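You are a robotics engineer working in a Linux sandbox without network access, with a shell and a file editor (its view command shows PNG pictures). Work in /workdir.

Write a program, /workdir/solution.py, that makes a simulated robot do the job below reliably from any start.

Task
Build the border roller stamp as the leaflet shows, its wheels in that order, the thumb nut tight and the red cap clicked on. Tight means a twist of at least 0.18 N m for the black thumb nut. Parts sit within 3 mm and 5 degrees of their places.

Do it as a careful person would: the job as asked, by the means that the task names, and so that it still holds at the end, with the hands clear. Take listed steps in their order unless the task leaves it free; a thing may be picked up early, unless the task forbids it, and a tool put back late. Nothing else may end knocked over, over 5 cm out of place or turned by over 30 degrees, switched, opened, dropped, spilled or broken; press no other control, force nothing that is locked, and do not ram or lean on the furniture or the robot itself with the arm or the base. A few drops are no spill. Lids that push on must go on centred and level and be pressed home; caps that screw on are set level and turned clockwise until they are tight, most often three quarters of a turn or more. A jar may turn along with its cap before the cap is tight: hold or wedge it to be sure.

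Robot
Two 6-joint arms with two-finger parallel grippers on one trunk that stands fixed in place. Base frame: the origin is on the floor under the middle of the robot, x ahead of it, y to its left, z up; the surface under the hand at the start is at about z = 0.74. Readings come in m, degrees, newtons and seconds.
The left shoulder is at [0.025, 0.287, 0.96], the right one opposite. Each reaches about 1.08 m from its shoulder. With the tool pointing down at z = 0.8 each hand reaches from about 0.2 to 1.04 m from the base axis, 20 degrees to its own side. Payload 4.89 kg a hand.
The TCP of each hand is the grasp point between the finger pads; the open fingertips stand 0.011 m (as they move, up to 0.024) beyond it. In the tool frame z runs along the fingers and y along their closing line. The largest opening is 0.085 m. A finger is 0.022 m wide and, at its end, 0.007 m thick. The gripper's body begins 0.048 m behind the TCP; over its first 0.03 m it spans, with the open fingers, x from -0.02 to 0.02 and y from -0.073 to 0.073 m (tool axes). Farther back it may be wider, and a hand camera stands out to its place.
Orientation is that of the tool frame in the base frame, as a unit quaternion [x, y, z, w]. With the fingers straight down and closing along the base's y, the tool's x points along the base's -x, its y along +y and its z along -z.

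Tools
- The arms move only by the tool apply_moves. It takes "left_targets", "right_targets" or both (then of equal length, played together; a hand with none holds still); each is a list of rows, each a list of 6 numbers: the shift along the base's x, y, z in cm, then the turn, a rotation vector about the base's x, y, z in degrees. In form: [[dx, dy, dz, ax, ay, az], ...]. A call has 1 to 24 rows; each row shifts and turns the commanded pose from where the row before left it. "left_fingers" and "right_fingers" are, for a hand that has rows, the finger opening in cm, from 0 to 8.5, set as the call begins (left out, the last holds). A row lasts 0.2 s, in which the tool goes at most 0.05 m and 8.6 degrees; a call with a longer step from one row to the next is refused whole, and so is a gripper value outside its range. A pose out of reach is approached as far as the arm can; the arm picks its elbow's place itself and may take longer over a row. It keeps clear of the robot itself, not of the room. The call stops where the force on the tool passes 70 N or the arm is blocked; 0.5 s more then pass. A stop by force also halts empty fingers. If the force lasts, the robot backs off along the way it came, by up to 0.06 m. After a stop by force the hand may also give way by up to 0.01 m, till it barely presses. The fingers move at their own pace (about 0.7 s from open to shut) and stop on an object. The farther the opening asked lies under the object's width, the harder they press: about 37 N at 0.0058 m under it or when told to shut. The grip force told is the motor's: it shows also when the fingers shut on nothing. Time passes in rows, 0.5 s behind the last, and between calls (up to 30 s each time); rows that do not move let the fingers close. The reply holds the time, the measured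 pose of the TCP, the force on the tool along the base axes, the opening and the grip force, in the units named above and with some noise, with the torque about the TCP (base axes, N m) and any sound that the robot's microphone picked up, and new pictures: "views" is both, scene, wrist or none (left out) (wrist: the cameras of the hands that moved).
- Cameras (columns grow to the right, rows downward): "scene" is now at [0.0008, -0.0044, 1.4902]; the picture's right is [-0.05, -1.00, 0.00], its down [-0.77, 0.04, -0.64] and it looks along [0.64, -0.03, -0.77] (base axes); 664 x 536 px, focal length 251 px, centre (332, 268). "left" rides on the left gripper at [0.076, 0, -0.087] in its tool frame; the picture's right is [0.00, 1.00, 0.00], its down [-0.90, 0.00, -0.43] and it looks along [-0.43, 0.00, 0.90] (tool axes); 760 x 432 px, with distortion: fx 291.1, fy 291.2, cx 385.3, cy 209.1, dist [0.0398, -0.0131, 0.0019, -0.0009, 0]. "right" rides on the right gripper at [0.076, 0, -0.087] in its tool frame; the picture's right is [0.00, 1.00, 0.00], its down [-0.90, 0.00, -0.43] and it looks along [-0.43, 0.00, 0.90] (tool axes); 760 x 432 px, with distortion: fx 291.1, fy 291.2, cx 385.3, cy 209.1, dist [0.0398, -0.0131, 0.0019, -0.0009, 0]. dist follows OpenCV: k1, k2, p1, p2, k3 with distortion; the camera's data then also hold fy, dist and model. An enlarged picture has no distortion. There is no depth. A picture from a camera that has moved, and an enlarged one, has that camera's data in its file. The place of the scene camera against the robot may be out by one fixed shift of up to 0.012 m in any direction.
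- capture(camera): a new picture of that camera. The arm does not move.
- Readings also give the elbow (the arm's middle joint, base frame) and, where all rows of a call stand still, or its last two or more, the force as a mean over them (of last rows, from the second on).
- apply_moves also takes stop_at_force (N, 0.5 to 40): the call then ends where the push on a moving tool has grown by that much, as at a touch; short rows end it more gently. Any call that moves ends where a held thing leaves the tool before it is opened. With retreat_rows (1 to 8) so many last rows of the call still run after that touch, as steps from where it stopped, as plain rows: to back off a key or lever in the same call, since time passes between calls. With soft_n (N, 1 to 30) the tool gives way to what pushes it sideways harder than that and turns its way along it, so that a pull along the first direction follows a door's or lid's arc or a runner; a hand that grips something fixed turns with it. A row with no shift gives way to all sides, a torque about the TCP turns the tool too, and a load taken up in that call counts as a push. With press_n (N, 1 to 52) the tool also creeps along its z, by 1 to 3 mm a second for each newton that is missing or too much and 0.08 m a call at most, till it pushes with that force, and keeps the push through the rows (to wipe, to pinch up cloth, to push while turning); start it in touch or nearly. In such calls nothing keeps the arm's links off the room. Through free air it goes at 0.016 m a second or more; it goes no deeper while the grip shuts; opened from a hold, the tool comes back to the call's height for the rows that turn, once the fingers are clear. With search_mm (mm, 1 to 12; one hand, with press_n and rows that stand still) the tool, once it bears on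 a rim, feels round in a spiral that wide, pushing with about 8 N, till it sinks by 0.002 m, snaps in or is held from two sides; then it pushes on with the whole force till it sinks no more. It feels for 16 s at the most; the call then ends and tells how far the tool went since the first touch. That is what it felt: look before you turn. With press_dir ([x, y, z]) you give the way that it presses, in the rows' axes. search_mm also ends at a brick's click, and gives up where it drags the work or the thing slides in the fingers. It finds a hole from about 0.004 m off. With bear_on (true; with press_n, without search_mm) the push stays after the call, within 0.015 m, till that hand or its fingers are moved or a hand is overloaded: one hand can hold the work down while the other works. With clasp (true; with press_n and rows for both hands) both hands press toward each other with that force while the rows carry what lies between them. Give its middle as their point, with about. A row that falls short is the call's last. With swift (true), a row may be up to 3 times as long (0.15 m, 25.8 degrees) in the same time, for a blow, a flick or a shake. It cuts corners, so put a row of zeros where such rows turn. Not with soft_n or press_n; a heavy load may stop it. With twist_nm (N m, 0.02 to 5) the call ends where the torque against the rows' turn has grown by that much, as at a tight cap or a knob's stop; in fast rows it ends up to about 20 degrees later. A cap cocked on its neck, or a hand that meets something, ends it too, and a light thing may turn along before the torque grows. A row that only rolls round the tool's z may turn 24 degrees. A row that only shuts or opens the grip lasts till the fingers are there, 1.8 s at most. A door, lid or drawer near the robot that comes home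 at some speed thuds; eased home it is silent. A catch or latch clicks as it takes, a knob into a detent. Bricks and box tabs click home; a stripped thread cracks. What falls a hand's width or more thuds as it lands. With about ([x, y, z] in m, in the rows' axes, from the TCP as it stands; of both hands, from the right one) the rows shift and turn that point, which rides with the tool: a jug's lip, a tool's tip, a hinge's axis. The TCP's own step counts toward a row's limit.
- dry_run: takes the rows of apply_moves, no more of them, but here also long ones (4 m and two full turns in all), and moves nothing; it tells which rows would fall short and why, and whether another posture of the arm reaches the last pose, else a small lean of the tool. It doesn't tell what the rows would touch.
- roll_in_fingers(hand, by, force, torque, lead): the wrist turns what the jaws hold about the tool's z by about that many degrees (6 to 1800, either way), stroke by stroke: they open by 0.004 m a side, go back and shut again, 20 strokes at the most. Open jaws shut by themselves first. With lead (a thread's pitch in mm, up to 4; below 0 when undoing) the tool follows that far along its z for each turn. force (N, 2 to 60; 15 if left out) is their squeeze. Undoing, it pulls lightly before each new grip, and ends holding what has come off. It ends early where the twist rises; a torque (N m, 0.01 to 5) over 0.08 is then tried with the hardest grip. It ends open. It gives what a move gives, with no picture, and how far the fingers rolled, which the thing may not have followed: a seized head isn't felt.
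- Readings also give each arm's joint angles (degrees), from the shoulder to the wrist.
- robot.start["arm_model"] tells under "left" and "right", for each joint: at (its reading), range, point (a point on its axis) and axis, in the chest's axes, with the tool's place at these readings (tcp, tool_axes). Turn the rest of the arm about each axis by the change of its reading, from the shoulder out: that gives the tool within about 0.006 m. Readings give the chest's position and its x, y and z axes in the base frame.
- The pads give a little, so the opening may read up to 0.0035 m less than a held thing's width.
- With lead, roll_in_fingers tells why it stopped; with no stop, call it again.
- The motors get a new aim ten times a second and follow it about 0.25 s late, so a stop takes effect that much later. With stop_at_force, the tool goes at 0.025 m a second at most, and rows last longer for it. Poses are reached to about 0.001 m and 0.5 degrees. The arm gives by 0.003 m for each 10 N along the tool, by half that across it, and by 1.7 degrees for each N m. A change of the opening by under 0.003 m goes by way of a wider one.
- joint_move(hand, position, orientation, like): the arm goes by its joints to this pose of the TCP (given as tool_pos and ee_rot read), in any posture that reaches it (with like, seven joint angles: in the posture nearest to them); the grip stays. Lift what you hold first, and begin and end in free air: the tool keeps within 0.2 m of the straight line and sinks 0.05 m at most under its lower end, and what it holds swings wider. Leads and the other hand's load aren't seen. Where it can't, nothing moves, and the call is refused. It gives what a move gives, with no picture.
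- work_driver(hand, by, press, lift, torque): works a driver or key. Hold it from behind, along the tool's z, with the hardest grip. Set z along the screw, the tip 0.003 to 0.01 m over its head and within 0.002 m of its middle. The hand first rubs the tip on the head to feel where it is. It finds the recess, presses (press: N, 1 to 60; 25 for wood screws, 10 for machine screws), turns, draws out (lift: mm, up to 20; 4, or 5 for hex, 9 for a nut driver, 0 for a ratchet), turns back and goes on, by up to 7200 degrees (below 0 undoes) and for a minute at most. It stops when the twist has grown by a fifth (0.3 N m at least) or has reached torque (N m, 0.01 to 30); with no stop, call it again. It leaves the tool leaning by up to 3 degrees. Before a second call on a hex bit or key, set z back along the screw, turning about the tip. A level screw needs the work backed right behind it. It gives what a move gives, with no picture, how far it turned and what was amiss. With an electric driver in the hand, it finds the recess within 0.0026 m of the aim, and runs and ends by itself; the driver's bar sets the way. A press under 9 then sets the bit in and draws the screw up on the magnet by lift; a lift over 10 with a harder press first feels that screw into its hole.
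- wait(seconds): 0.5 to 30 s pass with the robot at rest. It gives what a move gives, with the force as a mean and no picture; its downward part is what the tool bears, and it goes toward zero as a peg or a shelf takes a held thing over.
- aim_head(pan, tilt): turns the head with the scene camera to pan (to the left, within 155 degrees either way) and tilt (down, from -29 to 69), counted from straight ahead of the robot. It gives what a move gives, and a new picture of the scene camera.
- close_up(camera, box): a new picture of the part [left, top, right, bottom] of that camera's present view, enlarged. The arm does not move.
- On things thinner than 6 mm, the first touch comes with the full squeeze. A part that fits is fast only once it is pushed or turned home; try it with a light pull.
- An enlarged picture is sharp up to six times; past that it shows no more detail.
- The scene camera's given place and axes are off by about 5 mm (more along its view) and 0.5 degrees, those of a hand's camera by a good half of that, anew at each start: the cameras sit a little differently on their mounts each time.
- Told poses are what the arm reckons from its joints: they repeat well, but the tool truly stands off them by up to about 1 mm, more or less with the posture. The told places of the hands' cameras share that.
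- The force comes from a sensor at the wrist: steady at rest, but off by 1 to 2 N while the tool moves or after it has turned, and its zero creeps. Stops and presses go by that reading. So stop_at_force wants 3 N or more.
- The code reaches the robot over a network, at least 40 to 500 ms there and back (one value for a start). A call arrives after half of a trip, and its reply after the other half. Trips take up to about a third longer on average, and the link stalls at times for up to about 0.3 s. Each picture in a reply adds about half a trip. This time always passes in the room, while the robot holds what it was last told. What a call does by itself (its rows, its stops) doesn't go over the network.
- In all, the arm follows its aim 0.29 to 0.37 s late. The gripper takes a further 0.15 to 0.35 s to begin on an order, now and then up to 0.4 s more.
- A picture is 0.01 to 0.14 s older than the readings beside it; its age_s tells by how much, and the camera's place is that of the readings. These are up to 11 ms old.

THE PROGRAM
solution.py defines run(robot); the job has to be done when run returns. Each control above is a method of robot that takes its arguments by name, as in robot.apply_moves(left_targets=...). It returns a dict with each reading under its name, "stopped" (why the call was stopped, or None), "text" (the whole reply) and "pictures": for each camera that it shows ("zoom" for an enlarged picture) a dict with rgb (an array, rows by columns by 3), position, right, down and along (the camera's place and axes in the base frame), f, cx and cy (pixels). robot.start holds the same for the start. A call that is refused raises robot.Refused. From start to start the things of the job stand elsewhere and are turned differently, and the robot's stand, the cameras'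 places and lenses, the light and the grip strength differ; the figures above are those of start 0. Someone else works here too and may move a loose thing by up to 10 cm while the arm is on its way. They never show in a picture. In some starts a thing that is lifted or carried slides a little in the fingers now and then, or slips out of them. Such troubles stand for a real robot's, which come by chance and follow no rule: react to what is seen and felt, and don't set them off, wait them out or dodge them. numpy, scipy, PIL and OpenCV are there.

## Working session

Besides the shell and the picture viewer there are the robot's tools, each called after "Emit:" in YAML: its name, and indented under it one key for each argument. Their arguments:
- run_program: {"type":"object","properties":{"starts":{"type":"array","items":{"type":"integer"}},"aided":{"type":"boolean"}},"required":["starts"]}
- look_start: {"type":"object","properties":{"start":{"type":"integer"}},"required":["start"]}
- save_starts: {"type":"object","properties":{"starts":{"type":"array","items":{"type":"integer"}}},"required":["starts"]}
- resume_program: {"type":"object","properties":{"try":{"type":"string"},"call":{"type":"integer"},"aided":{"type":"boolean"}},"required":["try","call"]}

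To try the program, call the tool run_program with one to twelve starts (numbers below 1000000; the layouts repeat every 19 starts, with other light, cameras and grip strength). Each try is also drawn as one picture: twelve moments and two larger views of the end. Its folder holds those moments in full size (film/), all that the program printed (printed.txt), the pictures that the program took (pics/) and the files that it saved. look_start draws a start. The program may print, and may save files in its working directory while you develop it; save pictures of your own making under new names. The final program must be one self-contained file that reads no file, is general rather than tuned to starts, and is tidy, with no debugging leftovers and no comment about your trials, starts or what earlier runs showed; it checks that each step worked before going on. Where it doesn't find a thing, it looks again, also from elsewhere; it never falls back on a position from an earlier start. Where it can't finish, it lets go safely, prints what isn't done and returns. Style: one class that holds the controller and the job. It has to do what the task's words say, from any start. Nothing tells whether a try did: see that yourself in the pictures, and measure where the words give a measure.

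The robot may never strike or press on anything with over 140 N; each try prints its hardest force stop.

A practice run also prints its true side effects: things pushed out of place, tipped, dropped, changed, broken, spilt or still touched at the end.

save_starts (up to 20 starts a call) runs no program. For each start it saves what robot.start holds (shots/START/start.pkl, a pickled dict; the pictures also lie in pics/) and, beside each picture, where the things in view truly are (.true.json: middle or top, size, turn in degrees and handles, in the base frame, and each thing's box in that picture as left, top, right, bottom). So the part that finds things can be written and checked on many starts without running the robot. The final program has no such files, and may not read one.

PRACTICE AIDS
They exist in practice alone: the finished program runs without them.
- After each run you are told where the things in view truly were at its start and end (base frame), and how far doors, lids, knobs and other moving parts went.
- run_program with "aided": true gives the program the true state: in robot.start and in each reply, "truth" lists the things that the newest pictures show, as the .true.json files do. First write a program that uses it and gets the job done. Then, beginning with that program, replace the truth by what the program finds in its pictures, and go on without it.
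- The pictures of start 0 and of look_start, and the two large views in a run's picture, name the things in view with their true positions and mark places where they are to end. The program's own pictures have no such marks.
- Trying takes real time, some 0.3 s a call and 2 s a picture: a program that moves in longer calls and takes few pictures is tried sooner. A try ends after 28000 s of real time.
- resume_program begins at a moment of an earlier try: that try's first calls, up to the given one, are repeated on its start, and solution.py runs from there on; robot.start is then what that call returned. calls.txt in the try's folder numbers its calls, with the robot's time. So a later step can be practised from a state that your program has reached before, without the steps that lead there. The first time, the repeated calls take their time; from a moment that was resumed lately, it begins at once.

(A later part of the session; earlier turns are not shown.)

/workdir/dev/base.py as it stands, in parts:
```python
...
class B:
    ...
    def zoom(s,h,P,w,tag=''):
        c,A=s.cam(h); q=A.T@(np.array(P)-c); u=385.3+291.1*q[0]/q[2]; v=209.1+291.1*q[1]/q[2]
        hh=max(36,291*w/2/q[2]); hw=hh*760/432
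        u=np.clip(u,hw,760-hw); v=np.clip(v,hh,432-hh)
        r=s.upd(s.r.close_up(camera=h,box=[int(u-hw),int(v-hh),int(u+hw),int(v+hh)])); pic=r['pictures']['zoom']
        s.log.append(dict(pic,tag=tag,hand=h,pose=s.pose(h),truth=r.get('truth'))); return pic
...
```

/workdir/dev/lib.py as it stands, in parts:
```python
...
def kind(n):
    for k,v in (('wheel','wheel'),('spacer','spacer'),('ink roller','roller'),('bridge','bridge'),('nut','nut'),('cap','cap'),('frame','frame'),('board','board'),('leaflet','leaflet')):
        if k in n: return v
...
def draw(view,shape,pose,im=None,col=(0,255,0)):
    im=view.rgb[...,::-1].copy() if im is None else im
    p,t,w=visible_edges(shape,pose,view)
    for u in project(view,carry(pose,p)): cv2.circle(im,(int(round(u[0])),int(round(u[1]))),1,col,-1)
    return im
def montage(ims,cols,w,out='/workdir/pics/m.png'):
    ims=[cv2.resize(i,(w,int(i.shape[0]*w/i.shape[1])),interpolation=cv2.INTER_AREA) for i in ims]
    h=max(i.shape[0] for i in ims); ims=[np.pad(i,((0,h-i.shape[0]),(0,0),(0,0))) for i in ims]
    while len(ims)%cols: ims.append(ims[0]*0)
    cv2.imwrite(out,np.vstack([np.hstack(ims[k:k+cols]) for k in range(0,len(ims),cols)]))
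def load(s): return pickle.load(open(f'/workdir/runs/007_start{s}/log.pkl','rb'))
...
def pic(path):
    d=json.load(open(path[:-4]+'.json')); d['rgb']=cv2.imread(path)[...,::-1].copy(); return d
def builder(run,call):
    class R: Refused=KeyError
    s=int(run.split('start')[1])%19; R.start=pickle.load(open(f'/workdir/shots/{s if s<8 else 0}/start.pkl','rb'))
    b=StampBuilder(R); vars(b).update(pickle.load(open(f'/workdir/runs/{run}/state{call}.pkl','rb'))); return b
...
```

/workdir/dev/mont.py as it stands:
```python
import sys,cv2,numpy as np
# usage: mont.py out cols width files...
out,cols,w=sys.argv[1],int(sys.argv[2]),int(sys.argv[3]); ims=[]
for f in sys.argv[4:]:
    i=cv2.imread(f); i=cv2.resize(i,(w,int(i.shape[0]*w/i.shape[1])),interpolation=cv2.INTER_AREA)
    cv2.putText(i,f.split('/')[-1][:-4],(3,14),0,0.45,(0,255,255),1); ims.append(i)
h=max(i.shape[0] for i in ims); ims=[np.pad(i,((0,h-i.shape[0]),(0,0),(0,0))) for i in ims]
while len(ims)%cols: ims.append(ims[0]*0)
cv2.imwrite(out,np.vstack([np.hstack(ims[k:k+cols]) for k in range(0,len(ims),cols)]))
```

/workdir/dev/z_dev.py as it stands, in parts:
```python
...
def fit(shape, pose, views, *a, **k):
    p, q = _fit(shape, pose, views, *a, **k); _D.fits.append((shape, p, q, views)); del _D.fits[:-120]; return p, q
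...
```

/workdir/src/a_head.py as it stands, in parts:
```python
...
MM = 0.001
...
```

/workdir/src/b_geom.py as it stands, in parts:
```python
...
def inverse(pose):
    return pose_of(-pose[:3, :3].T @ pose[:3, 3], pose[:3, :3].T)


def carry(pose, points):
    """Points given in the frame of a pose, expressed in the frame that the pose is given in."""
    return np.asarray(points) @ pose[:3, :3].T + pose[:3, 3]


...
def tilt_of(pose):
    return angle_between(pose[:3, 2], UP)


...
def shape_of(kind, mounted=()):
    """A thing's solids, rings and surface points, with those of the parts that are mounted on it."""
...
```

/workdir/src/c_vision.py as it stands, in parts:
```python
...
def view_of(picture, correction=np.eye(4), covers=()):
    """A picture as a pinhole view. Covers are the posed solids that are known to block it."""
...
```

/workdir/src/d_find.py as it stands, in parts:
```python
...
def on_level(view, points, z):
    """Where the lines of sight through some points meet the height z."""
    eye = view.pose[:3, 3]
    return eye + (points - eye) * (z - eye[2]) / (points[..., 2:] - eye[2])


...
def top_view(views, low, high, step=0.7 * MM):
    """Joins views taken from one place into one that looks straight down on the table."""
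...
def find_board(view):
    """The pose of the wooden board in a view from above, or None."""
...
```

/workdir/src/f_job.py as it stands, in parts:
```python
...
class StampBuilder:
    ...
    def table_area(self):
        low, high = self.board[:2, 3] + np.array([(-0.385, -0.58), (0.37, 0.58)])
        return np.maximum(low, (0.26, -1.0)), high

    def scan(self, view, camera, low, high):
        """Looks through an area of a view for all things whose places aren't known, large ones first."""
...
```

View /workdir/pics/m.png

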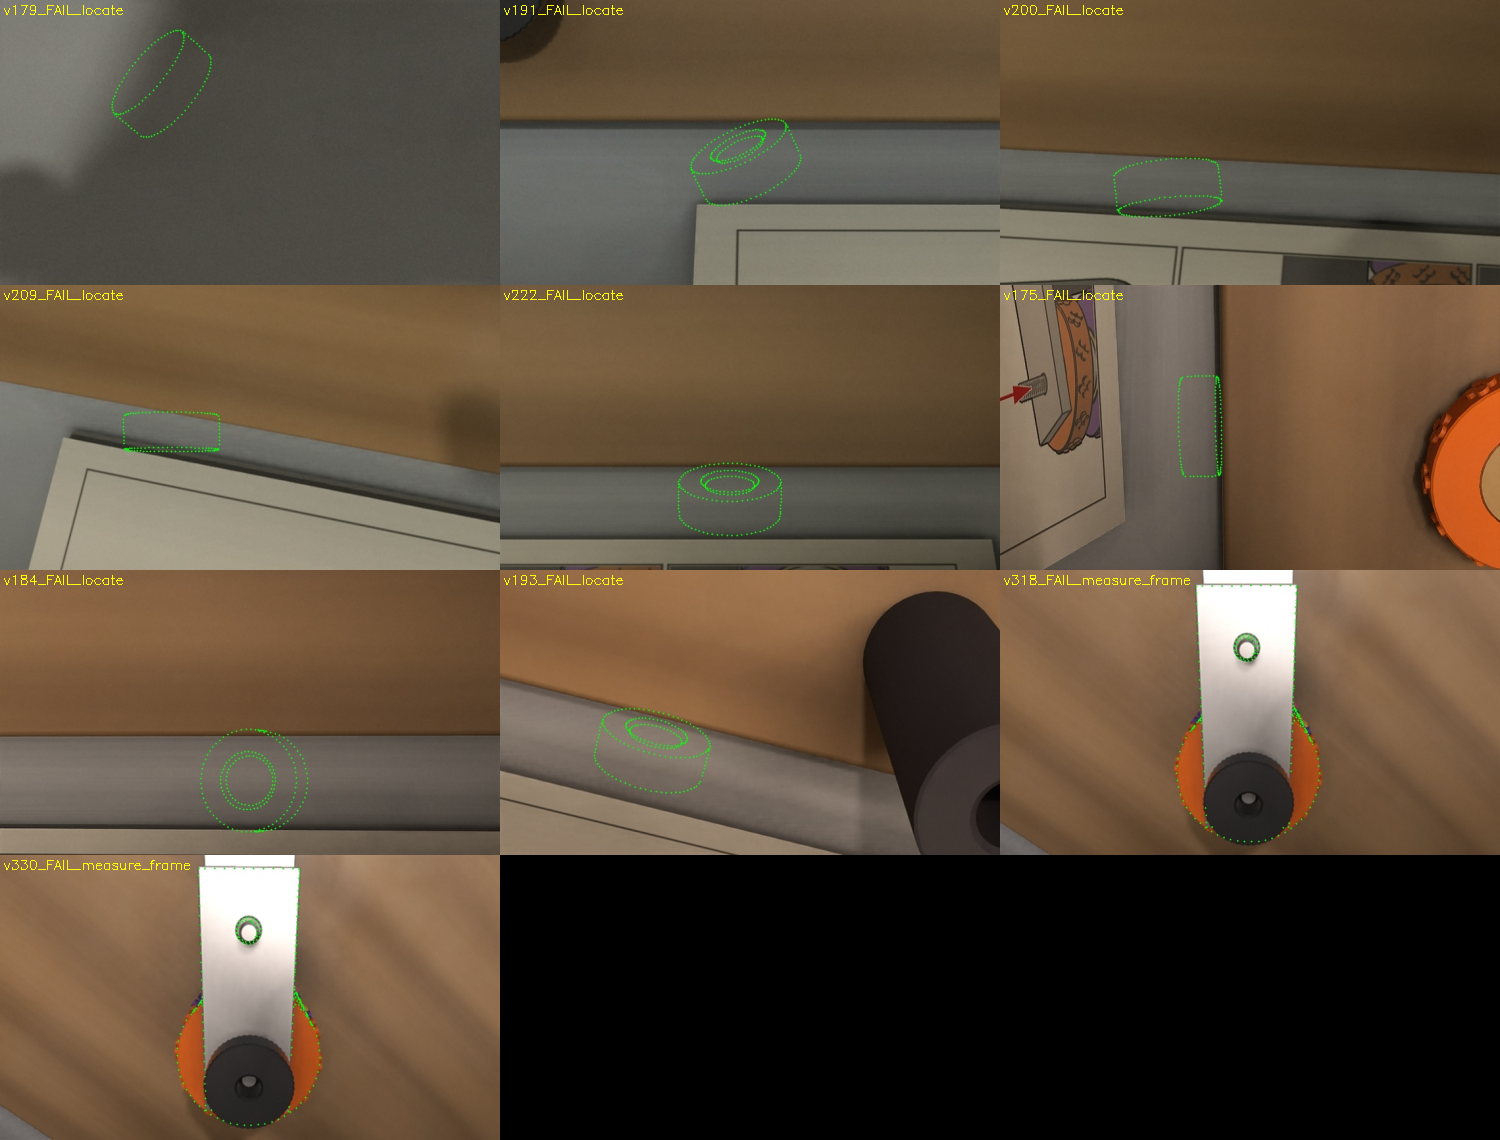

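```bash
cd /workdir && grep -n -A42 "install nut" runs/015_start17/dev.txt | cut -c1-190 | head -80; for s in 12 15 16; do grep -m4 "spacer at" runs/015_start$s/dev.txt; done; cat dev/t_survey.py
```

```text
219: 627.9 #301  install nut
220- 627.9 #301   pick nut
221- 637.0 #305     = at [673. 166. 756.] tilt 0.0 sup 0.90
222- 641.7 #307     refresh nut True 1 sup 0.90 at [673. 166. 756.] tilt 0.0
223- 646.3 #309    held left 0.026 21.0 [ 0.99  0.   19.97]
224- 646.3 #309   slide_on nut
225- 646.3 #309     fit lift 0 yaw 180
226- 650.5 #311     grip [ 1.14 -0.39 20.41] axis [-0.11  0.  ] sup 0.93/0.95 at [712. 114. 879.] tilt 0.3
227- 650.5 #312     frame sup 0.69 1 rawtilt 0.32 at [626.  39. 802.] tilt 0.0 yaw -139.6
228- 657.0 #315   tighten nut
229- 672.7 #318     refresh frame True 11 sup 0.68 at [627.  40. 804.] tilt 2.4 yaw -139.6
230- 672.7 #318    !! measure_frame RuntimeError('the frame has moved') 0.036 0.0 fits [0.68 0.6  0.68 0.29 0.31 0.09 0.1  0.69]
231- 672.7 #318  recover nut
232- 672.7 #318   seek frame
233- 672.7 #318    survey
234- 683.0 #325     scan scene
235- 683.0 #325       frame at [629.  40. 802.] tilt 0.0 yaw -138.7
236- 683.0 #325       nut None
237- 683.0 #325       red cap at [533. -64. 755.] tilt 0.0
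238- 683.0 #325   prepare_frame
239- 717.5 #328     = at [627.  39. 802.] tilt 0.0 yaw -139.1 sup 0.74
240: 717.5 #328  install nut
241- 717.5 #328   tighten nut
242- 741.7 #330     refresh frame True 11 sup 0.70 at [627.  40. 804.] tilt 2.4 yaw -139.7
243- 741.7 #330    !! measure_frame RuntimeError('the frame has moved') 0.04 0.0 fits [0.7  0.59 0.7  0.31 0.3  0.11 0.08 0.69]
244- 741.7 #330  recover nut
245- 741.7 #330   seek frame
246- 741.7 #330    survey
247- 752.2 #337     scan scene
248- 752.2 #337       frame at [629.  40. 802.] tilt 0.0 yaw -138.8
249- 752.2 #337       nut None
250- 752.2 #337       red cap at [533. -64. 755.] tilt 0.0
251- 752.2 #337   prepare_frame
252- 786.8 #340     = at [626.  39. 802.] tilt 0.0 yaw -139.0 sup 0.76
253: 786.8 #340  install nut
254- 786.8 #340   tighten nut
255- 815.0 #343     frame sup 0.60 1 rawtilt 0.30 at [627.  38. 802.] tilt 0.0 yaw -139.4
256- 815.0 #343     height 5.1 [0.91 0.91 0.91 0.91] 
257- 843.4 #357     turn -320 {}  tcp [0.6889, 0.0919, 0.8703] lean 0.3 F [6.8, 9.0, 7.6] T [-1.16, 1.0, -0.16] g 8.3 HF [-0.6, -0.7, -0.4]
258- 855.7 #362     turn -320 {}  tcp [0.6889, 0.0914, 0.8703] lean 0.5 F [9.7, 9.7, 7.1] T [-1.16, 0.96, -0.17] g 8.0 HF [-1.5, -2.5, -0.8]
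259- 868.3 #367     turn -320 {}  tcp [0.689, 0.0921, 0.871] lean 0.3 F [6.7, 9.7, 7.8] T [-1.22, 1.04, -0.16] g 7.6 HF [-1.1, -0.6, -0.4]
260- 880.6 #372     turn -320 {}  tcp [0.6893, 0.0917, 0.8709] lean 0.4 F [6.3, 9.1, 7.0] T [-1.14, 0.99, -0.18] g 7.8 HF [-1.1, -0.2, -0.4]
261- 893.4 #377     turn -320 {}  tcp [0.6886, 0.0918, 0.8706] lean 0.1 F [7.0, 9.3, 7.4] T [-1.09, 1.02, -0.18] g 7.5 HF [-1.2, -1.7, -0.5]
262- 905.7 #382     turn -320 {}  tcp [0.6892, 0.092, 0.871] lean 0.1 F [7.2, 8.8, 6.9] T [-1.25, 0.96, -0.19] g 8.6 HF [-0.8, -0.9, -0.7]
263- 917.8 #387     turn -72 {'twist_nm': 0.1688}  tcp [0.6882, 0.0914, 0.8714] lean 0.2 F [2.4, 2.9, 0.9] T [-0.3, 0.24, 0.0] g 20.5 HF [-0.3, -1.1, 0.0]
264- 930.3 #392     turn -320 {}  tcp [0.6879, 0.0915, 0.8687] lean 0.2 F [2.0, 3.3, 0.7] T [-0.35, 0.37, 0.07] g 8.7 HF [-0.1, -0.5, -1.0]
265- 936.3 #397       >  stopped in row 3 (left hand): the torque grew by the amount asked 
266- 937.4 #397     turn -72 {'twist_nm': 0.1656}  tcp [0.6891, 0.0915, 0.8719] lean 0.2 F [-0.3, 0.1, -0.1] T [0.02, -0.12, -0.18] g 20.8 HF [0.0, -0.9, -0.1]
267- 940.5 #398     turn -22 {}  tcp [0.6891, 0.0917, 0.8719] lean 0.0 F [1.2, 1.0, 0.4] T [-0.12, 0.05, 0.12] g 20.1 HF [-2.4, -0.3, 0.3]
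268- 945.9 #403       >  stopped in row 3 (left hand): the torque grew by the amount asked 
269- 947.0 #403     turn -30 {'twist_nm': 0.16640000000000002}  tcp [0.6884, 0.0916, 0.8722] lean 0.0 F [0.8, -0.3, 0.6] T [0.03, 0.1, -0.11] g 20.6 HF [-0.3, -0.5, -1.1]
270- 950.2 #404     turn -22 {}  tcp [0.6884, 0.0917, 0.8722] lean 0.0 F [0.6, 0.3, 0.2] T [-0.02, 0.08, 0.09] g 20.8 HF [-1.5, 0.7, -1.6]
271- 960.9 #409     turn -284 {}  tcp [0.6883, 0.0913, 0.8716] lean 0.0 F [1.3, 0.9, 0.6] T [-0.16, 0.18, 0.12] g 20.8 HF [-1.7, -0.1, -1.0]
272- 973.4 #415     turn -284 {}  tcp [0.6883, 0.0907, 0.8715] lean 0.1 F [1.2, 1.0, 0.7] T [-0.11, 0.12, 0.1] g 20.8 HF [-1.4, -1.6, -1.1]
273- 984.6 #420     turn -284 {}  tcp [0.6892, 0.0911, 0.8718] lean 0.1 F [0.9, 0.2, 0.2] T [-0.14, 0.1, 0.15] g 20.7 HF [-1.3, 0.6, -1.2]
274- 996.6 #426    frame sup 0.64 1 rawtilt 0.05 at [627.  39. 802.] tilt 0.0 yaw -139.6
275- 996.6 #426    height -0.8 [0.78 0.78 0.39 0.36] 
276- 996.6 #426  install red cap
277- 996.6 #426   pick red cap
278-1000.0 #429     = at [533. -65. 757.] tilt 36.2 sup 0.93
279-1000.0 #429     plan left lean,pitch,aside,shy,narrow [36.  0. -4.  0.  0.]
280-1008.6 #432     refresh red cap True 15 sup 0.83 at [533. -65. 755.] tilt 0.0
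281-1013.1 #434     refresh red cap True 1 sup 0.81 at [533. -65. 755.] tilt 0.0
282-1017.5 #436    held left 0.014 20.3 [-0.39  0.   21.2 ]
283-1017.5 #436   slide_on red cap
284-1017.5 #436     fit lift 0 yaw 180
285-1020.4 #438     grip [ 0.35 -0.46 21.62] axis [ 0.17 -0.  ] sup 0.90/0.98 at [683.  85. 878.] tilt 0.2
286-1020.4 #439     frame sup 0.65 1 rawtilt 0.57 at [627.  38. 802.] tilt 0.0 yaw -139.4
287-1028.1 #445      >   snap
288-1030.4 #446      >   pop
289-1033.7 #448      >   snap
290-1036.4 #450    frame sup 0.63 1 rawtilt 0.49 at [628.  38. 802.] tilt 0.0 yaw -139.4
291-1036.4 #450    height -2.2 [0.9  0.91 0.44 0.33] 
292-1036.4 #450  withdraw
293-1039.9 #451  cpu 444 real 2619
   4.8 #10      spacer at [ 644. -249.  753.] tilt 0.0
   4.8 #10      spacer at [ 635. -184.  753.] tilt 0.0
   4.8 #10      spacer at [ 813. -226.  753.] tilt 0.0
   4.8 #10      spacer at [ 684. -575.  752.] tilt 103.4
   5.3 #10      spacer at [ 820. -288.  753.] tilt 0.0
   5.3 #10      spacer at [ 590. -176.  750.] tilt 41.9
   5.3 #10      spacer at [ 743. -337.  753.] tilt 0.0
   5.3 #10      spacer at [578. 534. 751.] tilt 89.3
   5.4 #10      spacer at [ 510. -127.  753.] tilt 0.0
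   5.4 #10      spacer at [616. 117. 753.] tilt 0.0
   5.4 #10      spacer at [517. -48. 753.] tilt 0.0
   5.4 #10      spacer at [817. 165. 759.] tilt 42.3
from lib import *
LOW,HIGH=np.array([0.30,-0.58]),np.array([1.02,0.58])
for s in map(int,sys.argv[1:]):
    T,L=pickle.load(open(f'scene{s}.pkl','rb')); t0=time.time()
    v=top_view([view_of(l) for l in L if l['tag']=='tile'],LOW,HIGH)
    b=find_board(v); tb=true_pose([t for t in T if 'board' in t['name']][0])
    lv=view_of(L[7]); lf=find_leaflet(lv,b); q=0; o=read_wheel_order(lv,lf)
    print('start',s,'board err',(b-tb)[:2,3]/MM,'leaf %.2f'%q,(inverse(b)@lf)[:3,3]/MM,'%.1f'%angle_between(lf[:3,1],UP),o and ''.join(c[0] for c in o),round(time.time()-t0,1))
    near=lambda p: shifted(p,0.04*(v.pose[:3,3]-p[:3,3])); v.covers=[(near(lf),SOLIDS['leaflet'])]
    g=lambda xy: BOARD_Z if outline_distance(SOLIDS['board'][0],carry(inverse(b),np.r_[xy,0])[:2])<0 else TABLE_Z
    im=v.rgb[...,::-1].copy(); line=[]
    for n in sorted({t['name'] for t in T if kind(t['name']) in TILTS},key=lambda n:-max(shape_of(kind(n)).size)):
        th=thing_of(n); t0=time.time(); cnt=4 if 'spacer' in n else 1
        R=[search(th,[v],np.r_[xy,g(xy)],0.012) for xy in itertools.islice(likely_spots(th,v,LOW,HIGH),cnt+2)]; o=[]
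        R=sorted([r for r in R if r[1]>0],key=lambda r:-r[1])
        for p,q in R:
            c=carry(p,th.shape.middle); t=min((t for t in T if t['name']==n),key=lambda t:np.linalg.norm(c-t['centre']))
            d=np.linalg.norm(c-t['centre']); a=angle_between(p[:3,2],UP)
            o.append(f"{q:.2f}"+((f"[{a:.0f}/{t['tilt']}]" if abs(a-t['tilt'])>5 else '') if d<0.025 else 'X'))
        for p,q in R[:cnt]: draw(v,th.shape,p,im); v.covers.append((near(p),th.shape.solids))
        line.append(f"{n.split()[0][:3] if 'wheel' in n else kind(n)} {time.time()-t0:.0f}s "+' '.join(o))
    print('   ',' | '.join(line))
    cv2.imwrite(f'/workdir/pics/top{s}.png',im)
```

```bash
cd /workdir && python3 dev/mont.py pics/m.png 1 1400 runs/015_start16/v182_scan.jpg
```

```text
(no output)
```

View /workdir/pics/m.png

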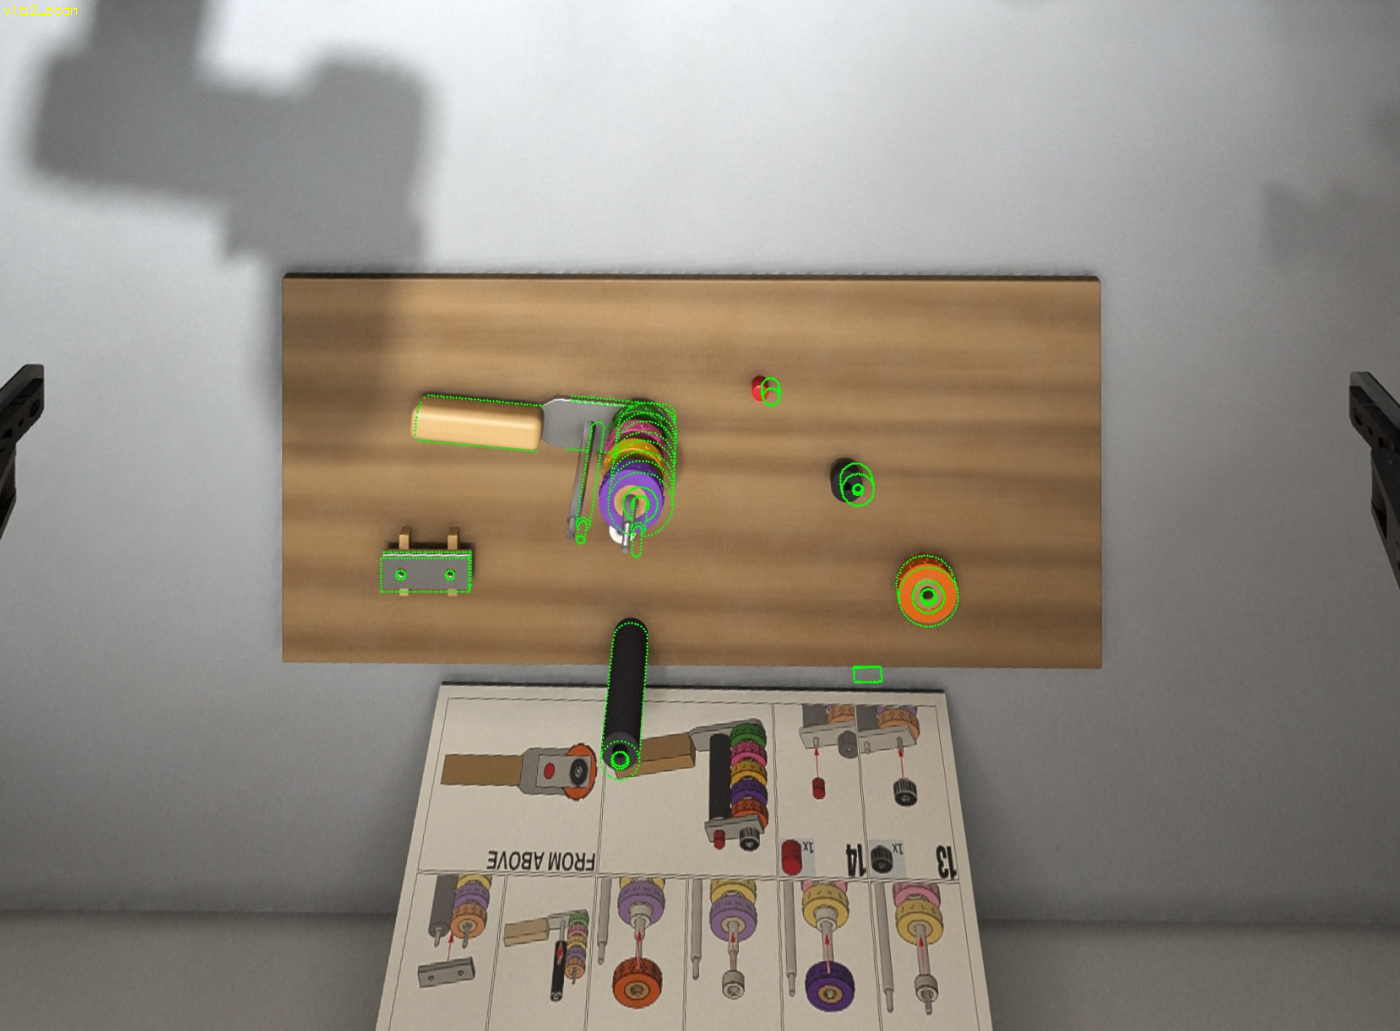

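```bash
cd /workdir && grep -E "pop|snap|click|crack|thud" runs/01[1-5]*/dev.txt | grep -v "014_start2" | cut -c1-130; grep -h " board " runs/015*/dev.txt | cut -c1-100; grep -h "truly" runs/015_start9/printed.txt | head -2 | cut -c1-100; grep -h "height" runs/015*/dev.txt | awk '{print $4}' | sort -n | awk '{a[NR]=$1} END{for(i=1;i<=NR;i++) printf a[i]" "}'
```

```text
runs/011_start3/dev.txt: 420.1 #181       >   thud
runs/011_start3/dev.txt:1082.5 #510      >   snap
runs/012_start2/dev.txt: 788.9 #376      >   snap
runs/012_start24/dev.txt: 811.7 #387      >   snap
runs/012_start38/dev.txt: 719.7 #346      >   snap
runs/012_start4/dev.txt: 681.5 #344      >   snap
runs/012_start6/dev.txt: 325.4 #141       >  stopped in row 12 (left hand): the held thing left the tool thud
runs/012_start6/dev.txt: 923.5 #420      >   snap
runs/012_start7/dev.txt: 784.4 #371      >   snap
runs/014_start1/dev.txt: 802.3 #386      >   snap
runs/014_start8/dev.txt: 889.1 #382      >   snap
runs/015_start10/dev.txt: 822.5 #375      >   snap
runs/015_start11/dev.txt: 730.6 #331      >   snap
runs/015_start12/dev.txt: 766.2 #351      >   snap
runs/015_start13/dev.txt: 747.3 #369      >   snap
runs/015_start14/dev.txt: 739.2 #337      >   snap
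runs/015_start15/dev.txt:1033.0 #438      >   snap
runs/015_start16/dev.txt: 879.1 #397      >   snap
runs/015_start17/dev.txt: 476.6 #220       >  stopped in row 13 (left hand): the held thing left the tool thud
runs/015_start17/dev.txt:1028.1 #445      >   snap
runs/015_start17/dev.txt:1030.4 #446      >   pop
runs/015_start17/dev.txt:1033.7 #448      >   snap
runs/015_start18/dev.txt: 720.4 #350      >   snap
runs/015_start9/dev.txt: 806.3 #379      >   snap
  94.2 #41    board [709.43 -15.51 740.  ] sup 0.76 []
  97.5 #37    board [605.96  36.6  740.  ] sup 0.75 []
  93.3 #41    board [708.97 -64.35 740.  ] sup 0.65 []
  88.8 #41    board [609.53  35.39 740.  ] sup 0.78 []
 100.8 #41    board [610.12 -64.97 740.  ] sup 0.74 []
  96.9 #41    board [758.54 -14.63 740.  ] sup 0.64 []
  94.9 #41    board [660.49 -16.11 740.  ] sup 0.72 []
  92.4 #39    board [658.71 -13.14 740.  ] sup 0.72 []
  85.0 #37    board [660.6   35.33 740.  ] sup 0.72 []
  92.1 #41    board [651.72 -69.49 740.  ] sup 0.74 []
-2.2 -2.1 -1.8 -1.6 -1.5 -1.4 -1.2 -1.1 -1.0 -1.0 -0.9 -0.9 -0.9 -0.9 -0.8 -0.8 -0.8 -0.8 -0.8 -0.8 -0.7 -0.7 -0.7 -0.7 -0.7 -0.6 -0.6 -0.6 -0.5 -0.5 -0.5 -0.5 -0.5 -0.5 -0.5 -0.5 -0.4 -0.4 -0.4 -0.4 -0.3 -0.3 -0.3 -0.3 -0.3 -0.3 -0.3 -0.2 -0.2 -0.2 -0.2 -0.2 -0.2 -0.2 -0.2 -0.2 -0.2 -0.2 -0.2 -0.1 -0.1 -0.1 -0.0 -0.0 0.0 0.0 0.1 0.1 0.1 0.2 0.2 0.2 0.2 0.2 0.2 0.3 0.3 0.3 0.3 0.4 0.4 0.4 0.4 0.5 0.5 0.5 0.5 0.6 0.6 0.6 0.6 0.6 0.7 0.7 0.7 0.7 0.7 0.7 0.7 0.8 0.8 0.8 0.8 0.8 0.8 0.9 0.9 0.9 0.9 0.9 1.0 1.0 1.0 1.0 1.1 1.1 1.1 1.1 1.1 1.2 1.3 1.3 1.3 1.3 1.4 1.4 1.5 1.5 2.0 2.4 4.3 5.1 5.7 6.0 6.1 6.3 6.4 6.5 7.1 7.3 
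```

```bash
cd /workdir && cat > dev/t_scan.py <<'E'
import sys; sys.path.insert(0,'/workdir/dev')
from lib import *
import lib
def surveys(run):
    fs=[f for f in sorted(glob.glob(f'/workdir/runs/{run}/pics/*zoom.png')) if json.load(open(f[:-4]+'.json'))['position'][2]>1.4][1:]
    return [fs[k:k+6] for k in range(0,len(fs),6)]
def first_state(run): return min(int(s.split('state')[1][:-4]) for s in glob.glob(f'/workdir/runs/{run}/state*.pkl'))
if __name__=='__main__':
  for run in sys.argv[1:]:
    b=builder(run,first_state(run)); low,high=b.table_area()
    for t in [b.frame]+b.loose: t.pose=None
    v=top_view([view_of(pic(f),b.corrections['scene']) for f in surveys(run)[0]],low,high+(.1,0))
    log=[]; sn=b.search_near
    def f(th,*a):
        p,s=sn(th,*a)
        if th.colour=='grey' and s>.45: log.append(f"{th.kind[0]}{(carry(p,th.shape.middle)[:2]*1000).round().astype(int)}/{tilt_of(p):.0f}:{s:.2f}")
        return p,s
    b.search_near=f; b.scan(v,'scene',low,high); print(run,' '.join(dict.fromkeys(log)),[t.name for t in b.loose if t.pose is None],flush=True)
E
python3 dev/t_scan.py 015_start{9,10,11,12,13} > /tmp/a.txt & python3 dev/t_scan.py 015_start{14,15,16,17,18} > /tmp/b.txt; wait; cat /tmp/a.txt /tmp/b.txt
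```

```text
015_start9 b[ 727 -287]/1:0.86 s[ 679 -144]/0:0.86 s[ 621 -155]/0:0.87 s[ 586 -372]/0:0.85 s[ 632 -298]/0:0.84 []
015_start10 b[ 788 -235]/1:0.86 s[560  68]/0:0.77 s[846  19]/0:0.84 s[ 635 -185]/0:0.80 s[ 538 -202]/0:0.81 s[860 117]/40:0.55 s[860  87]/41:0.56 s[860  58]/42:0.53 s[861 143]/34:0.56 s[ 861 -120]/49:0.47 s[860 161]/42:0.56 []
015_start11 b[ 678 -182]/0:0.85 s[ 690 -254]/0:0.82 s[ 744 -208]/0:0.84 s[ 653 -107]/0:0.82 s[ 647 -272]/0:0.83 []
015_start12 b[ 800 -284]/0:0.80 s[ 651 -197]/0:0.80 s[ 828 -234]/3:0.82 s[ 661 -261]/0:0.82 s[ 588 -291]/0:0.72 s[862  29]/42:0.59 s[862  62]/43:0.58 s[862  67]/43:0.57 s[ 865 -174]/44:0.54 s[ 644 -546]/87:0.65 s[ 865 -162]/45:0.53 []
015_start13 b[ 685 -177]/0:0.82 s[ 744 -123]/0:0.80 s[512 -68]/0:0.82 s[ 627 -210]/2:0.83 s[494  17]/0:0.80 []
015_start14 b[ 688 -284]/1:0.84 s[ 754 -267]/1:0.86 s[ 479 -197]/0:0.85 s[ 610 -180]/0:0.85 s[ 533 -364]/0:0.78 s[764  61]/45:0.62 s[764 -55]/45:0.60 s[ 764 -120]/44:0.58 s[ 764 -201]/45:0.59 s[ 641 -548]/93:0.59 s[ 764 -177]/45:0.57 []
015_start15 b[ 834 -233]/0:0.84 s[ 821 -294]/0:0.83 s[ 743 -342]/0:0.85 s[ 592 -179]/39:0.81 s[586 528]/90:0.58 s[ 912 -196]/32:0.55 s[ 911 -131]/32:0.53 s[906 140]/38:0.58 s[589 531]/89:0.60 s[905 177]/44:0.53 s[908 118]/34:0.56 []
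015_start16 b[ 736 -238]/0:0.82 s[ 509 -128]/0:0.80 s[612 116]/0:0.83 s[515 -49]/0:0.80 s[811 148]/42:0.46 s[817 111]/24:0.48 s[817  91]/25:0.48 s[ 809 -204]/48:0.49 s[815 -30]/27:0.48 s[629 530]/89:0.52 s[ 809 -172]/48:0.48 ['spacer']
015_start17 b[ 735 -231]/0:0.86 s[ 609 -148]/0:0.83 s[ 612 -276]/0:0.82 s[ 495 -280]/48:0.80 s[ 488 -212]/91:0.85 []
015_start18 b[ 737 -184]/1:0.86 s[507  71]/0:0.85 s[520 -95]/0:0.80 s[ 802 -184]/0:0.83 s[ 765 -263]/0:0.81 []
```

```bash
cd /workdir && ls runs/015_start12/ | grep -v "^v\|^state"; cat > /tmp/q.py <<'E'
import sys,re; sys.path.insert(0,'/workdir/dev')
from t_scan import *
for run in ['015_start%d'%s for s in range(9,19)]+['012_start%d'%s for s in (2,4,24,6,7,38)]+['014_start%d'%s for s in (1,8,21,23,25,26)]:
    L=open(f'/workdir/runs/{run}/dev.txt').read()
    num=lambda s:np.array(s.split(),float)
    seen={m[1]:num(m[2]) for m in re.finditer(r'#10 +(\w+ wheel|roller|bridge|nut|red cap) at \[([^\]]*)\]',L)}
    loc={m[1]:num(m[2]) for m in reversed(list(re.finditer(r'pick (\w+ wheel|roller|bridge|nut|red cap)\n(?:.*(?:plan|refresh).*\n)*.*= at \[([^\]]*)\]',L)))}
    b=builder(run,first_state(run)); head=view_of(pic(surveys(run)[0][0])).told; fix=head@b.corrections['scene']@inverse(head)
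    raw=np.array([(seen[k]-loc[k])[:2] for k in seen if k in loc]); cor=np.array([(carry(fix,seen[k]/1000)*1000-loc[k])[:2] for k in seen if k in loc])
    print(run,'raw',np.median(raw,0),np.sort(np.linalg.norm(raw,axis=1)).round(),'cor',np.median(cor,0).round(),np.sort(np.linalg.norm(cor,axis=1)).round())
E
python3 /tmp/q.py
```

```text
calls.txt
dev.txt
film
film.png
pics
printed.txt
solution.py
015_start9 raw [9. 2.] [ 8.  8.  9.  9.  9.  9. 10. 11. 16.] cor [2. 2.] [1. 2. 3. 3. 4. 4. 4. 5. 7.]
015_start10 raw [7. 6.] [ 8.  9.  9.  9. 10. 10. 10. 12. 15.] cor [ 1. -2.] [1. 2. 3. 3. 3. 4. 5. 5. 9.]
015_start11 raw [ -3. -16.] [14. 14. 15. 16. 16. 16. 16. 17. 17.] cor [ 0. -3.] [1. 1. 3. 3. 3. 3. 4. 4. 6.]
015_start12 raw [-4.  1.] [1. 1. 4. 5. 6. 6. 8. 9. 9.] cor [ 4. -8.] [ 6.  7.  8.  9. 11. 11. 14. 16. 20.]
015_start13 raw [13. -1.] [11. 12. 12. 13. 13. 14. 15. 16. 17.] cor [0. 4.] [ 3.  3.  3.  4.  4.  4.  5.  7. 20.]
015_start14 raw [7. 5.] [ 6.  6.  7.  9.  9.  9.  9. 10. 18.] cor [ 0. -1.] [1. 1. 1. 1. 2. 2. 2. 7. 8.]
015_start15 raw [-9.  2.] [ 4.  5.  6.  7.  9.  9. 11. 11. 13.] cor [-2. -3.] [0. 3. 3. 3. 4. 4. 7. 7. 7.]
015_start16 raw [ 5. -8.] [ 8.  8.  9.  9.  9. 10. 12. 13. 13.] cor [ 2. -9.] [ 7.  8.  8.  9.  9.  9.  9. 10. 11.]
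015_start17 raw [ 6. -5.] [ 6.  7.  7.  7.  7.  7.  8.  8. 14.] cor [-0.  1.] [0. 1. 1. 2. 2. 2. 2. 3. 6.]
015_start18 raw [-5.  0.] [2. 3. 4. 5. 5. 5. 7. 7. 8.] cor [ 0. -4.] [2. 3. 4. 5. 5. 5. 7. 7. 7.]
012_start2 raw [ 1. -3.] [ 2.  3.  4.  4.  5.  5.  6.  7. 11.] cor [ 1. -1.] [1. 1. 1. 1. 1. 2. 2. 3. 5.]
012_start4 raw [-14.  -4.] [12. 13. 14. 14. 15. 15. 16. 17. 18.] cor [-2. -2.] [0. 1. 2. 2. 2. 4. 4. 4. 5.]
012_start24 raw [-12.   5.] [ 9. 11. 12. 12. 13. 15. 15. 15. 15.] cor [-1. -3.] [3. 3. 3. 3. 3. 4. 4. 5. 6.]
012_start6 raw [ 9. 13.] [14. 15. 15. 15. 16. 16. 16. 18. 19.] cor [0. 1.] [1. 1. 2. 2. 2. 2. 3. 4. 9.]
012_start7 raw [ 2. 19.] [17. 18. 18. 18. 19. 20. 20. 21. 21.] cor [ 2. -1.] [1. 1. 2. 3. 3. 3. 3. 4. 4.]
012_start38 raw [2. 7.] [5. 6. 6. 7. 7. 8. 8. 8. 9.] cor [ 2. -4.] [4. 4. 4. 4. 5. 5. 5. 5. 6.]
014_start1 raw [-8.  2.] [ 1.  2.  6.  9.  9. 10. 11. 12. 17.] cor [ 0. -0.] [1. 1. 3. 4. 4. 4. 5. 7. 8.]
014_start8 raw [ 2. 14.] [12. 13. 14. 14. 14. 14. 15. 15. 17.] cor [-3. -6.] [ 4.  6.  7.  7.  8.  8.  8.  8. 10.]
014_start21 raw [-6. -4.] [7. 8. 8. 8. 9.] cor [1. 2.] [1. 2. 2. 3. 9.]
014_start23 raw [-19.  12.] [18. 22. 24. 25. 28.] cor [-2.  4.] [ 2.  4.  6.  7. 10.]
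014_start25 raw [10. -9.] [11. 11. 13. 16. 18.] cor [-1. -2.] [1. 3. 3. 4. 6.]
014_start26 raw [-15.  -9.] [13. 15. 17. 17. 20.] cor [-3. -4.] [2. 4. 4. 6. 7.]
```

```bash
cd /workdir && cat > /tmp/q.py <<'E'
import sys,re; sys.path.insert(0,'/workdir/dev')
from t_scan import *
ims=[]
for run in ['015_start%d'%s for s in range(9,19)]+['012_start%d'%s for s in (2,4,24,6,7,38)]+['014_start%d'%s for s in (1,8,21,23,25,26)]:
    L=open(f'/workdir/runs/{run}/dev.txt').read()
    num=lambda s:np.array(s.split(),float)
    seen={m[1]:num(m[2]) for m in re.finditer(r'#10 +(\w+ wheel|roller|bridge|nut|red cap) at \[([^\]]*)\]',L)}
    loc={m[1]:num(m[2]) for m in reversed(list(re.finditer(r'pick (\w+ wheel|roller|bridge|nut|red cap)\n(?:.*(?:plan|refresh).*\n)*.*= at \[([^\]]*)\]',L)))}
    b=builder(run,first_state(run)); tiles=[view_of(pic(f)) for f in surveys(run)[0]]
    wide=view_of(pic(sorted(glob.glob(f'/workdir/runs/{run}/pics/*scene.png'))[-1]))
    v=top_view([wide],(0.3,-.6),(1.1,.6)); b0=find_board(v); sh=shape_of('board')
    if run[-2:] in('12','16','t8'): ims.append(draw(v,sh,b0))
    out=[]
    b1,s1=fit(sh,b0,[v],(0.01,0.01,3,10,10,0.01),20*MM)
    b2,s2=fit(sh,b0,[top_view(tiles,(0.3,-.6),(1.1,.6))],(0.01,0.01,3,10,10,0.01),20*MM)
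    b3,s3=fit(sh,b0,[wide],(0.01,0.01,3,10,10,0.01),20*MM)
    for bb,s in ((b0,0),(b1,s1),(b2,s2),(b3,s3)):
        fix=b.board@inverse(bb); cor=np.linalg.norm([(carry(fix,seen[k]/1000)*1000-loc[k])[:2] for k in seen if k in loc],axis=1); out.append('%.2f: %4.1f %4.1f'%(s,np.median(cor),np.sort(cor)[-2]))
    print(run,' | '.join(out))
montage(ims,2,700)
E
python3 /tmp/q.py
```

```text
015_start9 0.00:  4.0  5.0 | 0.49:  4.0  5.0 | 0.69:  4.0  5.2 | 0.84:  4.2  5.8
015_start10 0.00:  4.1  6.0 | 0.32:  3.5  6.0 | 0.38:  3.3  6.4 | 0.72:  4.9  8.0
015_start11 0.00:  3.1  3.5 | 0.40:  3.1  3.5 | 0.55:  3.0  3.6 | 0.79:  3.0  4.5
015_start12 0.00: 11.6 16.4 | 0.31: 14.3 15.3 | 0.41: 13.3 14.3 | 0.61: 13.5 16.2
015_start13 0.00:  3.9  7.1 | 0.24:  2.0  6.6 | 0.35:  3.8  6.8 | 0.77:  4.4  9.7
015_start14 0.00:  2.0  7.8 | 0.40:  1.8  7.6 | 0.66:  2.0  7.8 | 0.78:  2.8  9.1
015_start15 0.00:  3.4  6.7 | 0.30:  3.4  6.4 | 0.46:  2.8  5.8 | 0.71:  3.2  4.4
015_start16 0.00:  9.3 10.7 | 0.21:  6.0  7.7 | 0.30:  4.7  6.8 | 0.70:  8.4 12.2
015_start17 0.00:  1.4  3.1 | 0.43:  1.5  3.2 | 0.60:  1.2  2.7 | 0.83:  1.9  2.2
015_start18 0.00:  4.6  6.1 | 0.36:  4.6  6.0 | 0.38:  4.1  5.2 | 0.70:  6.4  7.5
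012_start2 0.00:  1.5  2.6 | 0.52:  1.5  2.6 | 0.80:  1.5  2.7 | 0.87:  2.4  3.9
012_start4 0.00:  2.4  4.1 | 0.22:  2.3  4.5 | 0.38:  2.1  3.8 | 0.74:  3.2  4.6
012_start24 0.00:  2.9  4.7 | 0.25:  2.1  3.6 | 0.41:  2.1  4.1 | 0.77:  3.2  5.9
012_start6 0.00:  1.9  3.2 | 0.33:  2.6  3.2 | 0.53:  2.6  4.6 | 0.75:  3.3  5.4
012_start7 0.00:  3.1  4.0 | 0.50:  3.0  3.9 | 0.69:  2.5  3.6 | 0.81:  3.9  5.1
012_start38 0.00:  5.7  6.1 | 0.30:  4.9  5.6 | 0.36:  3.8  4.6 | 0.65:  4.9  7.8
014_start1 0.00:  3.1  7.3 | 0.49:  3.2  7.4 | 0.60:  4.4  7.3 | 0.78:  4.6  9.4
014_start8 0.00:  7.7  8.5 | 0.27:  7.2  8.1 | 0.32:  4.5  5.5 | 0.70:  6.9  9.1
014_start21 0.00:  2.5  2.8 | 0.52:  2.4  2.7 | 0.74:  3.0  3.2 | 0.87:  4.3  4.3
014_start23 0.00:  6.5  6.7 | 0.23:  3.3  4.3 | 0.38:  2.6  3.3 | 0.63:  4.7  7.4
014_start25 0.00:  4.1  4.2 | 0.35:  4.1  4.2 | 0.48:  3.3  4.4 | 0.74:  3.7  5.0
014_start26 0.00:  4.1  5.9 | 0.24:  2.7  4.5 | 0.35:  2.7  3.6 | 0.74:  5.1  6.8
```

```bash
cd /workdir && cat > /tmp/q.py <<'E'
import sys,re; sys.path.insert(0,'/workdir/dev')
from t_scan import *
yaw=lambda p:np.degrees(np.arctan2(p[1,0],p[0,0]))
for run in ['015_start%d'%s for s in range(9,19)]+['012_start%d'%s for s in (2,4,24,6,7,38)]+['014_start%d'%s for s in (1,8,21,23,25,26)]:
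    L=open(f'/workdir/runs/{run}/dev.txt').read()
    num=lambda s:np.array(s.split(),float)
    seen={m[1]:num(m[2]) for m in re.finditer(r'#10 +(\w+ wheel|roller|nut|red cap) at \[([^\]]*)\]',L)}
    loc={m[1]:num(m[2]) for m in reversed(list(re.finditer(r'pick (\w+ wheel|roller|nut|red cap)\n(?:.*(?:plan|refresh).*\n)*.*= at \[([^\]]*)\]',L)))}
    b=builder(run,first_state(run)); tiles=[view_of(pic(f)) for f in surveys(run)[0]]
    last=builder(run,max(int(s.split('state')[1][:-4]) for s in glob.glob(f'/workdir/runs/{run}/state*.pkl'))).board
    wide=view_of(pic(sorted(glob.glob(f'/workdir/runs/{run}/pics/*scene.png'))[-1]))
    v=top_view([wide],(0.3,-.6),(1.1,.6)); b0=find_board(v); sh=shape_of('board'); tv=top_view(tiles,(0.3,-.6),(1.1,.6))
    hb=wide.told@b.corrections['scene']@inverse(wide.told)@b0
    out=['yaw hand %.1f last %.1f head %.1f'%(yaw(hb),yaw(last),yaw(b0))]
    for vv in (v,tv,wide):
        bb,s=fit(sh,b0,[vv],(.6,.6,3,15,15,12),20*MM); bb,s=fit(sh,bb,[vv],(.6,.6,3,15,15,12),8*MM,prior=b0)
        fix=hb@inverse(bb); eye=SimpleNamespace(pose=fix@wide.told)
        cor=np.linalg.norm([(on_level(eye,carry(fix,seen[k]/1000),loc[k][2]/1000)*1000-loc[k])[:2] for k in seen if k in loc],axis=1); out.append('%.2f z%3.0f t%.1f: %4.1f %4.1f'%(s,bb[2,3]*1000-740,tilt_of(bb),np.median(cor),np.sort(cor)[-2]))
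    print(run,' | '.join(out))
E
python3 /tmp/q.py
```

```text
015_start9 yaw hand -0.6 last -0.7 head -0.4 | 0.63 z -3 t0.4:  2.4  4.0 | 0.84 z -3 t0.5:  2.7  3.9 | 0.85 z -2 t0.1:  3.4  4.8
015_start10 yaw hand -0.0 last -0.0 head 0.1 | 0.55 z -8 t0.6:  3.4  8.9 | 0.83 z -6 t0.4:  3.4  6.9 | 0.80 z -7 t0.1:  4.5  8.3
015_start11 yaw hand -0.8 last -0.7 head -0.9 | 0.57 z -3 t0.5:  2.3  4.0 | 0.81 z -3 t0.2:  2.0  3.5 | 0.82 z -3 t0.3:  3.0  4.4
015_start12 yaw hand 0.0 last -0.1 head -1.3 | 0.56 z-18 t1.2:  3.3  4.3 | 0.78 z-17 t0.7:  2.0  3.0 | 0.78 z-18 t0.5:  4.1  6.0
015_start13 yaw hand 0.1 last 0.0 head -0.4 | 0.52 z -7 t0.6:  3.2  5.9 | 0.86 z -6 t0.1:  2.0  6.2 | 0.84 z -7 t0.3:  3.9  5.6
015_start14 yaw hand 0.0 last 0.0 head -0.6 | 0.53 z -4 t0.3:  0.9  2.2 | 0.82 z -2 t0.2:  0.8  1.6 | 0.79 z -3 t0.2:  2.2  3.0
015_start15 yaw hand 0.1 last 0.0 head 0.8 | 0.54 z -8 t0.5:  2.8  3.2 | 0.78 z -6 t0.4:  1.3  2.3 | 0.74 z -6 t0.7:  2.6  3.5
015_start16 yaw hand -0.1 last -0.1 head -0.8 | 0.57 z-10 t0.6:  5.1  7.0 | 0.85 z -9 t0.5:  4.2  7.2 | 0.82 z-10 t0.6:  5.0  8.4
015_start17 yaw hand 0.2 last -0.0 head 0.1 | 0.57 z -3 t0.7:  3.1  3.7 | 0.81 z -2 t0.4:  2.7  3.6 | 0.84 z -2 t0.6:  3.0  3.7
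015_start18 yaw hand -0.2 last 0.0 head 0.3 | 0.61 z -9 t0.5:  4.6  5.6 | 0.82 z -8 t0.6:  4.3  5.0 | 0.83 z -9 t0.2:  5.2  6.1
012_start2 yaw hand -0.0 last 0.0 head 1.0 | 0.58 z -1 t0.7:  1.3  2.7 | 0.86 z -0 t0.4:  2.2  2.9 | 0.87 z -0 t0.2:  2.0  3.1
012_start4 yaw hand 0.0 last 0.1 head -0.2 | 0.60 z -8 t0.5:  1.7  2.5 | 0.88 z -7 t0.4:  1.3  1.9 | 0.86 z -8 t0.7:  2.2  5.6
012_start24 yaw hand 0.0 last -0.1 head -0.1 | 0.56 z -9 t0.9:  2.7  4.6 | 0.85 z -6 t0.2:  2.6  4.5 | 0.84 z -7 t0.3:  3.5  5.1
012_start6 yaw hand 0.0 last 0.3 head -0.1 | 0.49 z -5 t1.0:  4.5  6.6 | 0.80 z -4 t0.5:  1.5  2.3 | 0.78 z -5 t0.6:  2.9  4.8
012_start7 yaw hand -0.1 last -0.0 head 0.0 | 0.53 z  0 t0.7:  2.6  3.8 | 0.83 z  2 t0.4:  2.2  3.1 | 0.82 z  1 t0.7:  3.2  3.7
012_start38 yaw hand 1.3 last 1.0 head 0.9 | 0.60 z -9 t0.6:  3.3  4.5 | 0.81 z -8 t0.4:  3.3  4.2 | 0.81 z -8 t0.5:  4.5  5.5
014_start1 yaw hand -0.0 last -0.0 head 0.3 | 0.53 z  1 t0.3:  3.5  5.0 | 0.82 z  3 t0.1:  2.3  3.7 | 0.79 z  1 t0.2:  2.9  7.0
014_start8 yaw hand -0.0 last -0.3 head -0.1 | 0.55 z-13 t1.0:  3.1  3.5 | 0.85 z-11 t0.3:  3.3  4.9 | 0.86 z-11 t0.4:  4.3  5.6
014_start21 yaw hand -0.1 last -0.2 head 0.4 | 0.56 z -0 t1.1:  1.5  2.1 | 0.87 z  1 t0.3:  1.6  1.8 | 0.87 z  1 t0.0:  3.0  3.3
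014_start23 yaw hand 0.1 last 0.2 head -0.1 | 0.60 z-11 t0.9:  3.9  5.8 | 0.87 z-10 t0.8:  3.1  4.8 | 0.85 z-11 t1.0:  5.5  7.3
014_start25 yaw hand 0.0 last 0.0 head -0.5 | 0.58 z -5 t0.5:  2.5  2.8 | 0.82 z -5 t0.4:  2.6  3.3 | 0.81 z -5 t0.5:  4.8  5.1
014_start26 yaw hand -0.1 last 0.1 head -0.0 | 0.53 z -8 t0.9:  2.4  2.7 | 0.83 z -6 t0.7:  2.8  3.1 | 0.82 z -6 t0.6:  4.1  4.8
```

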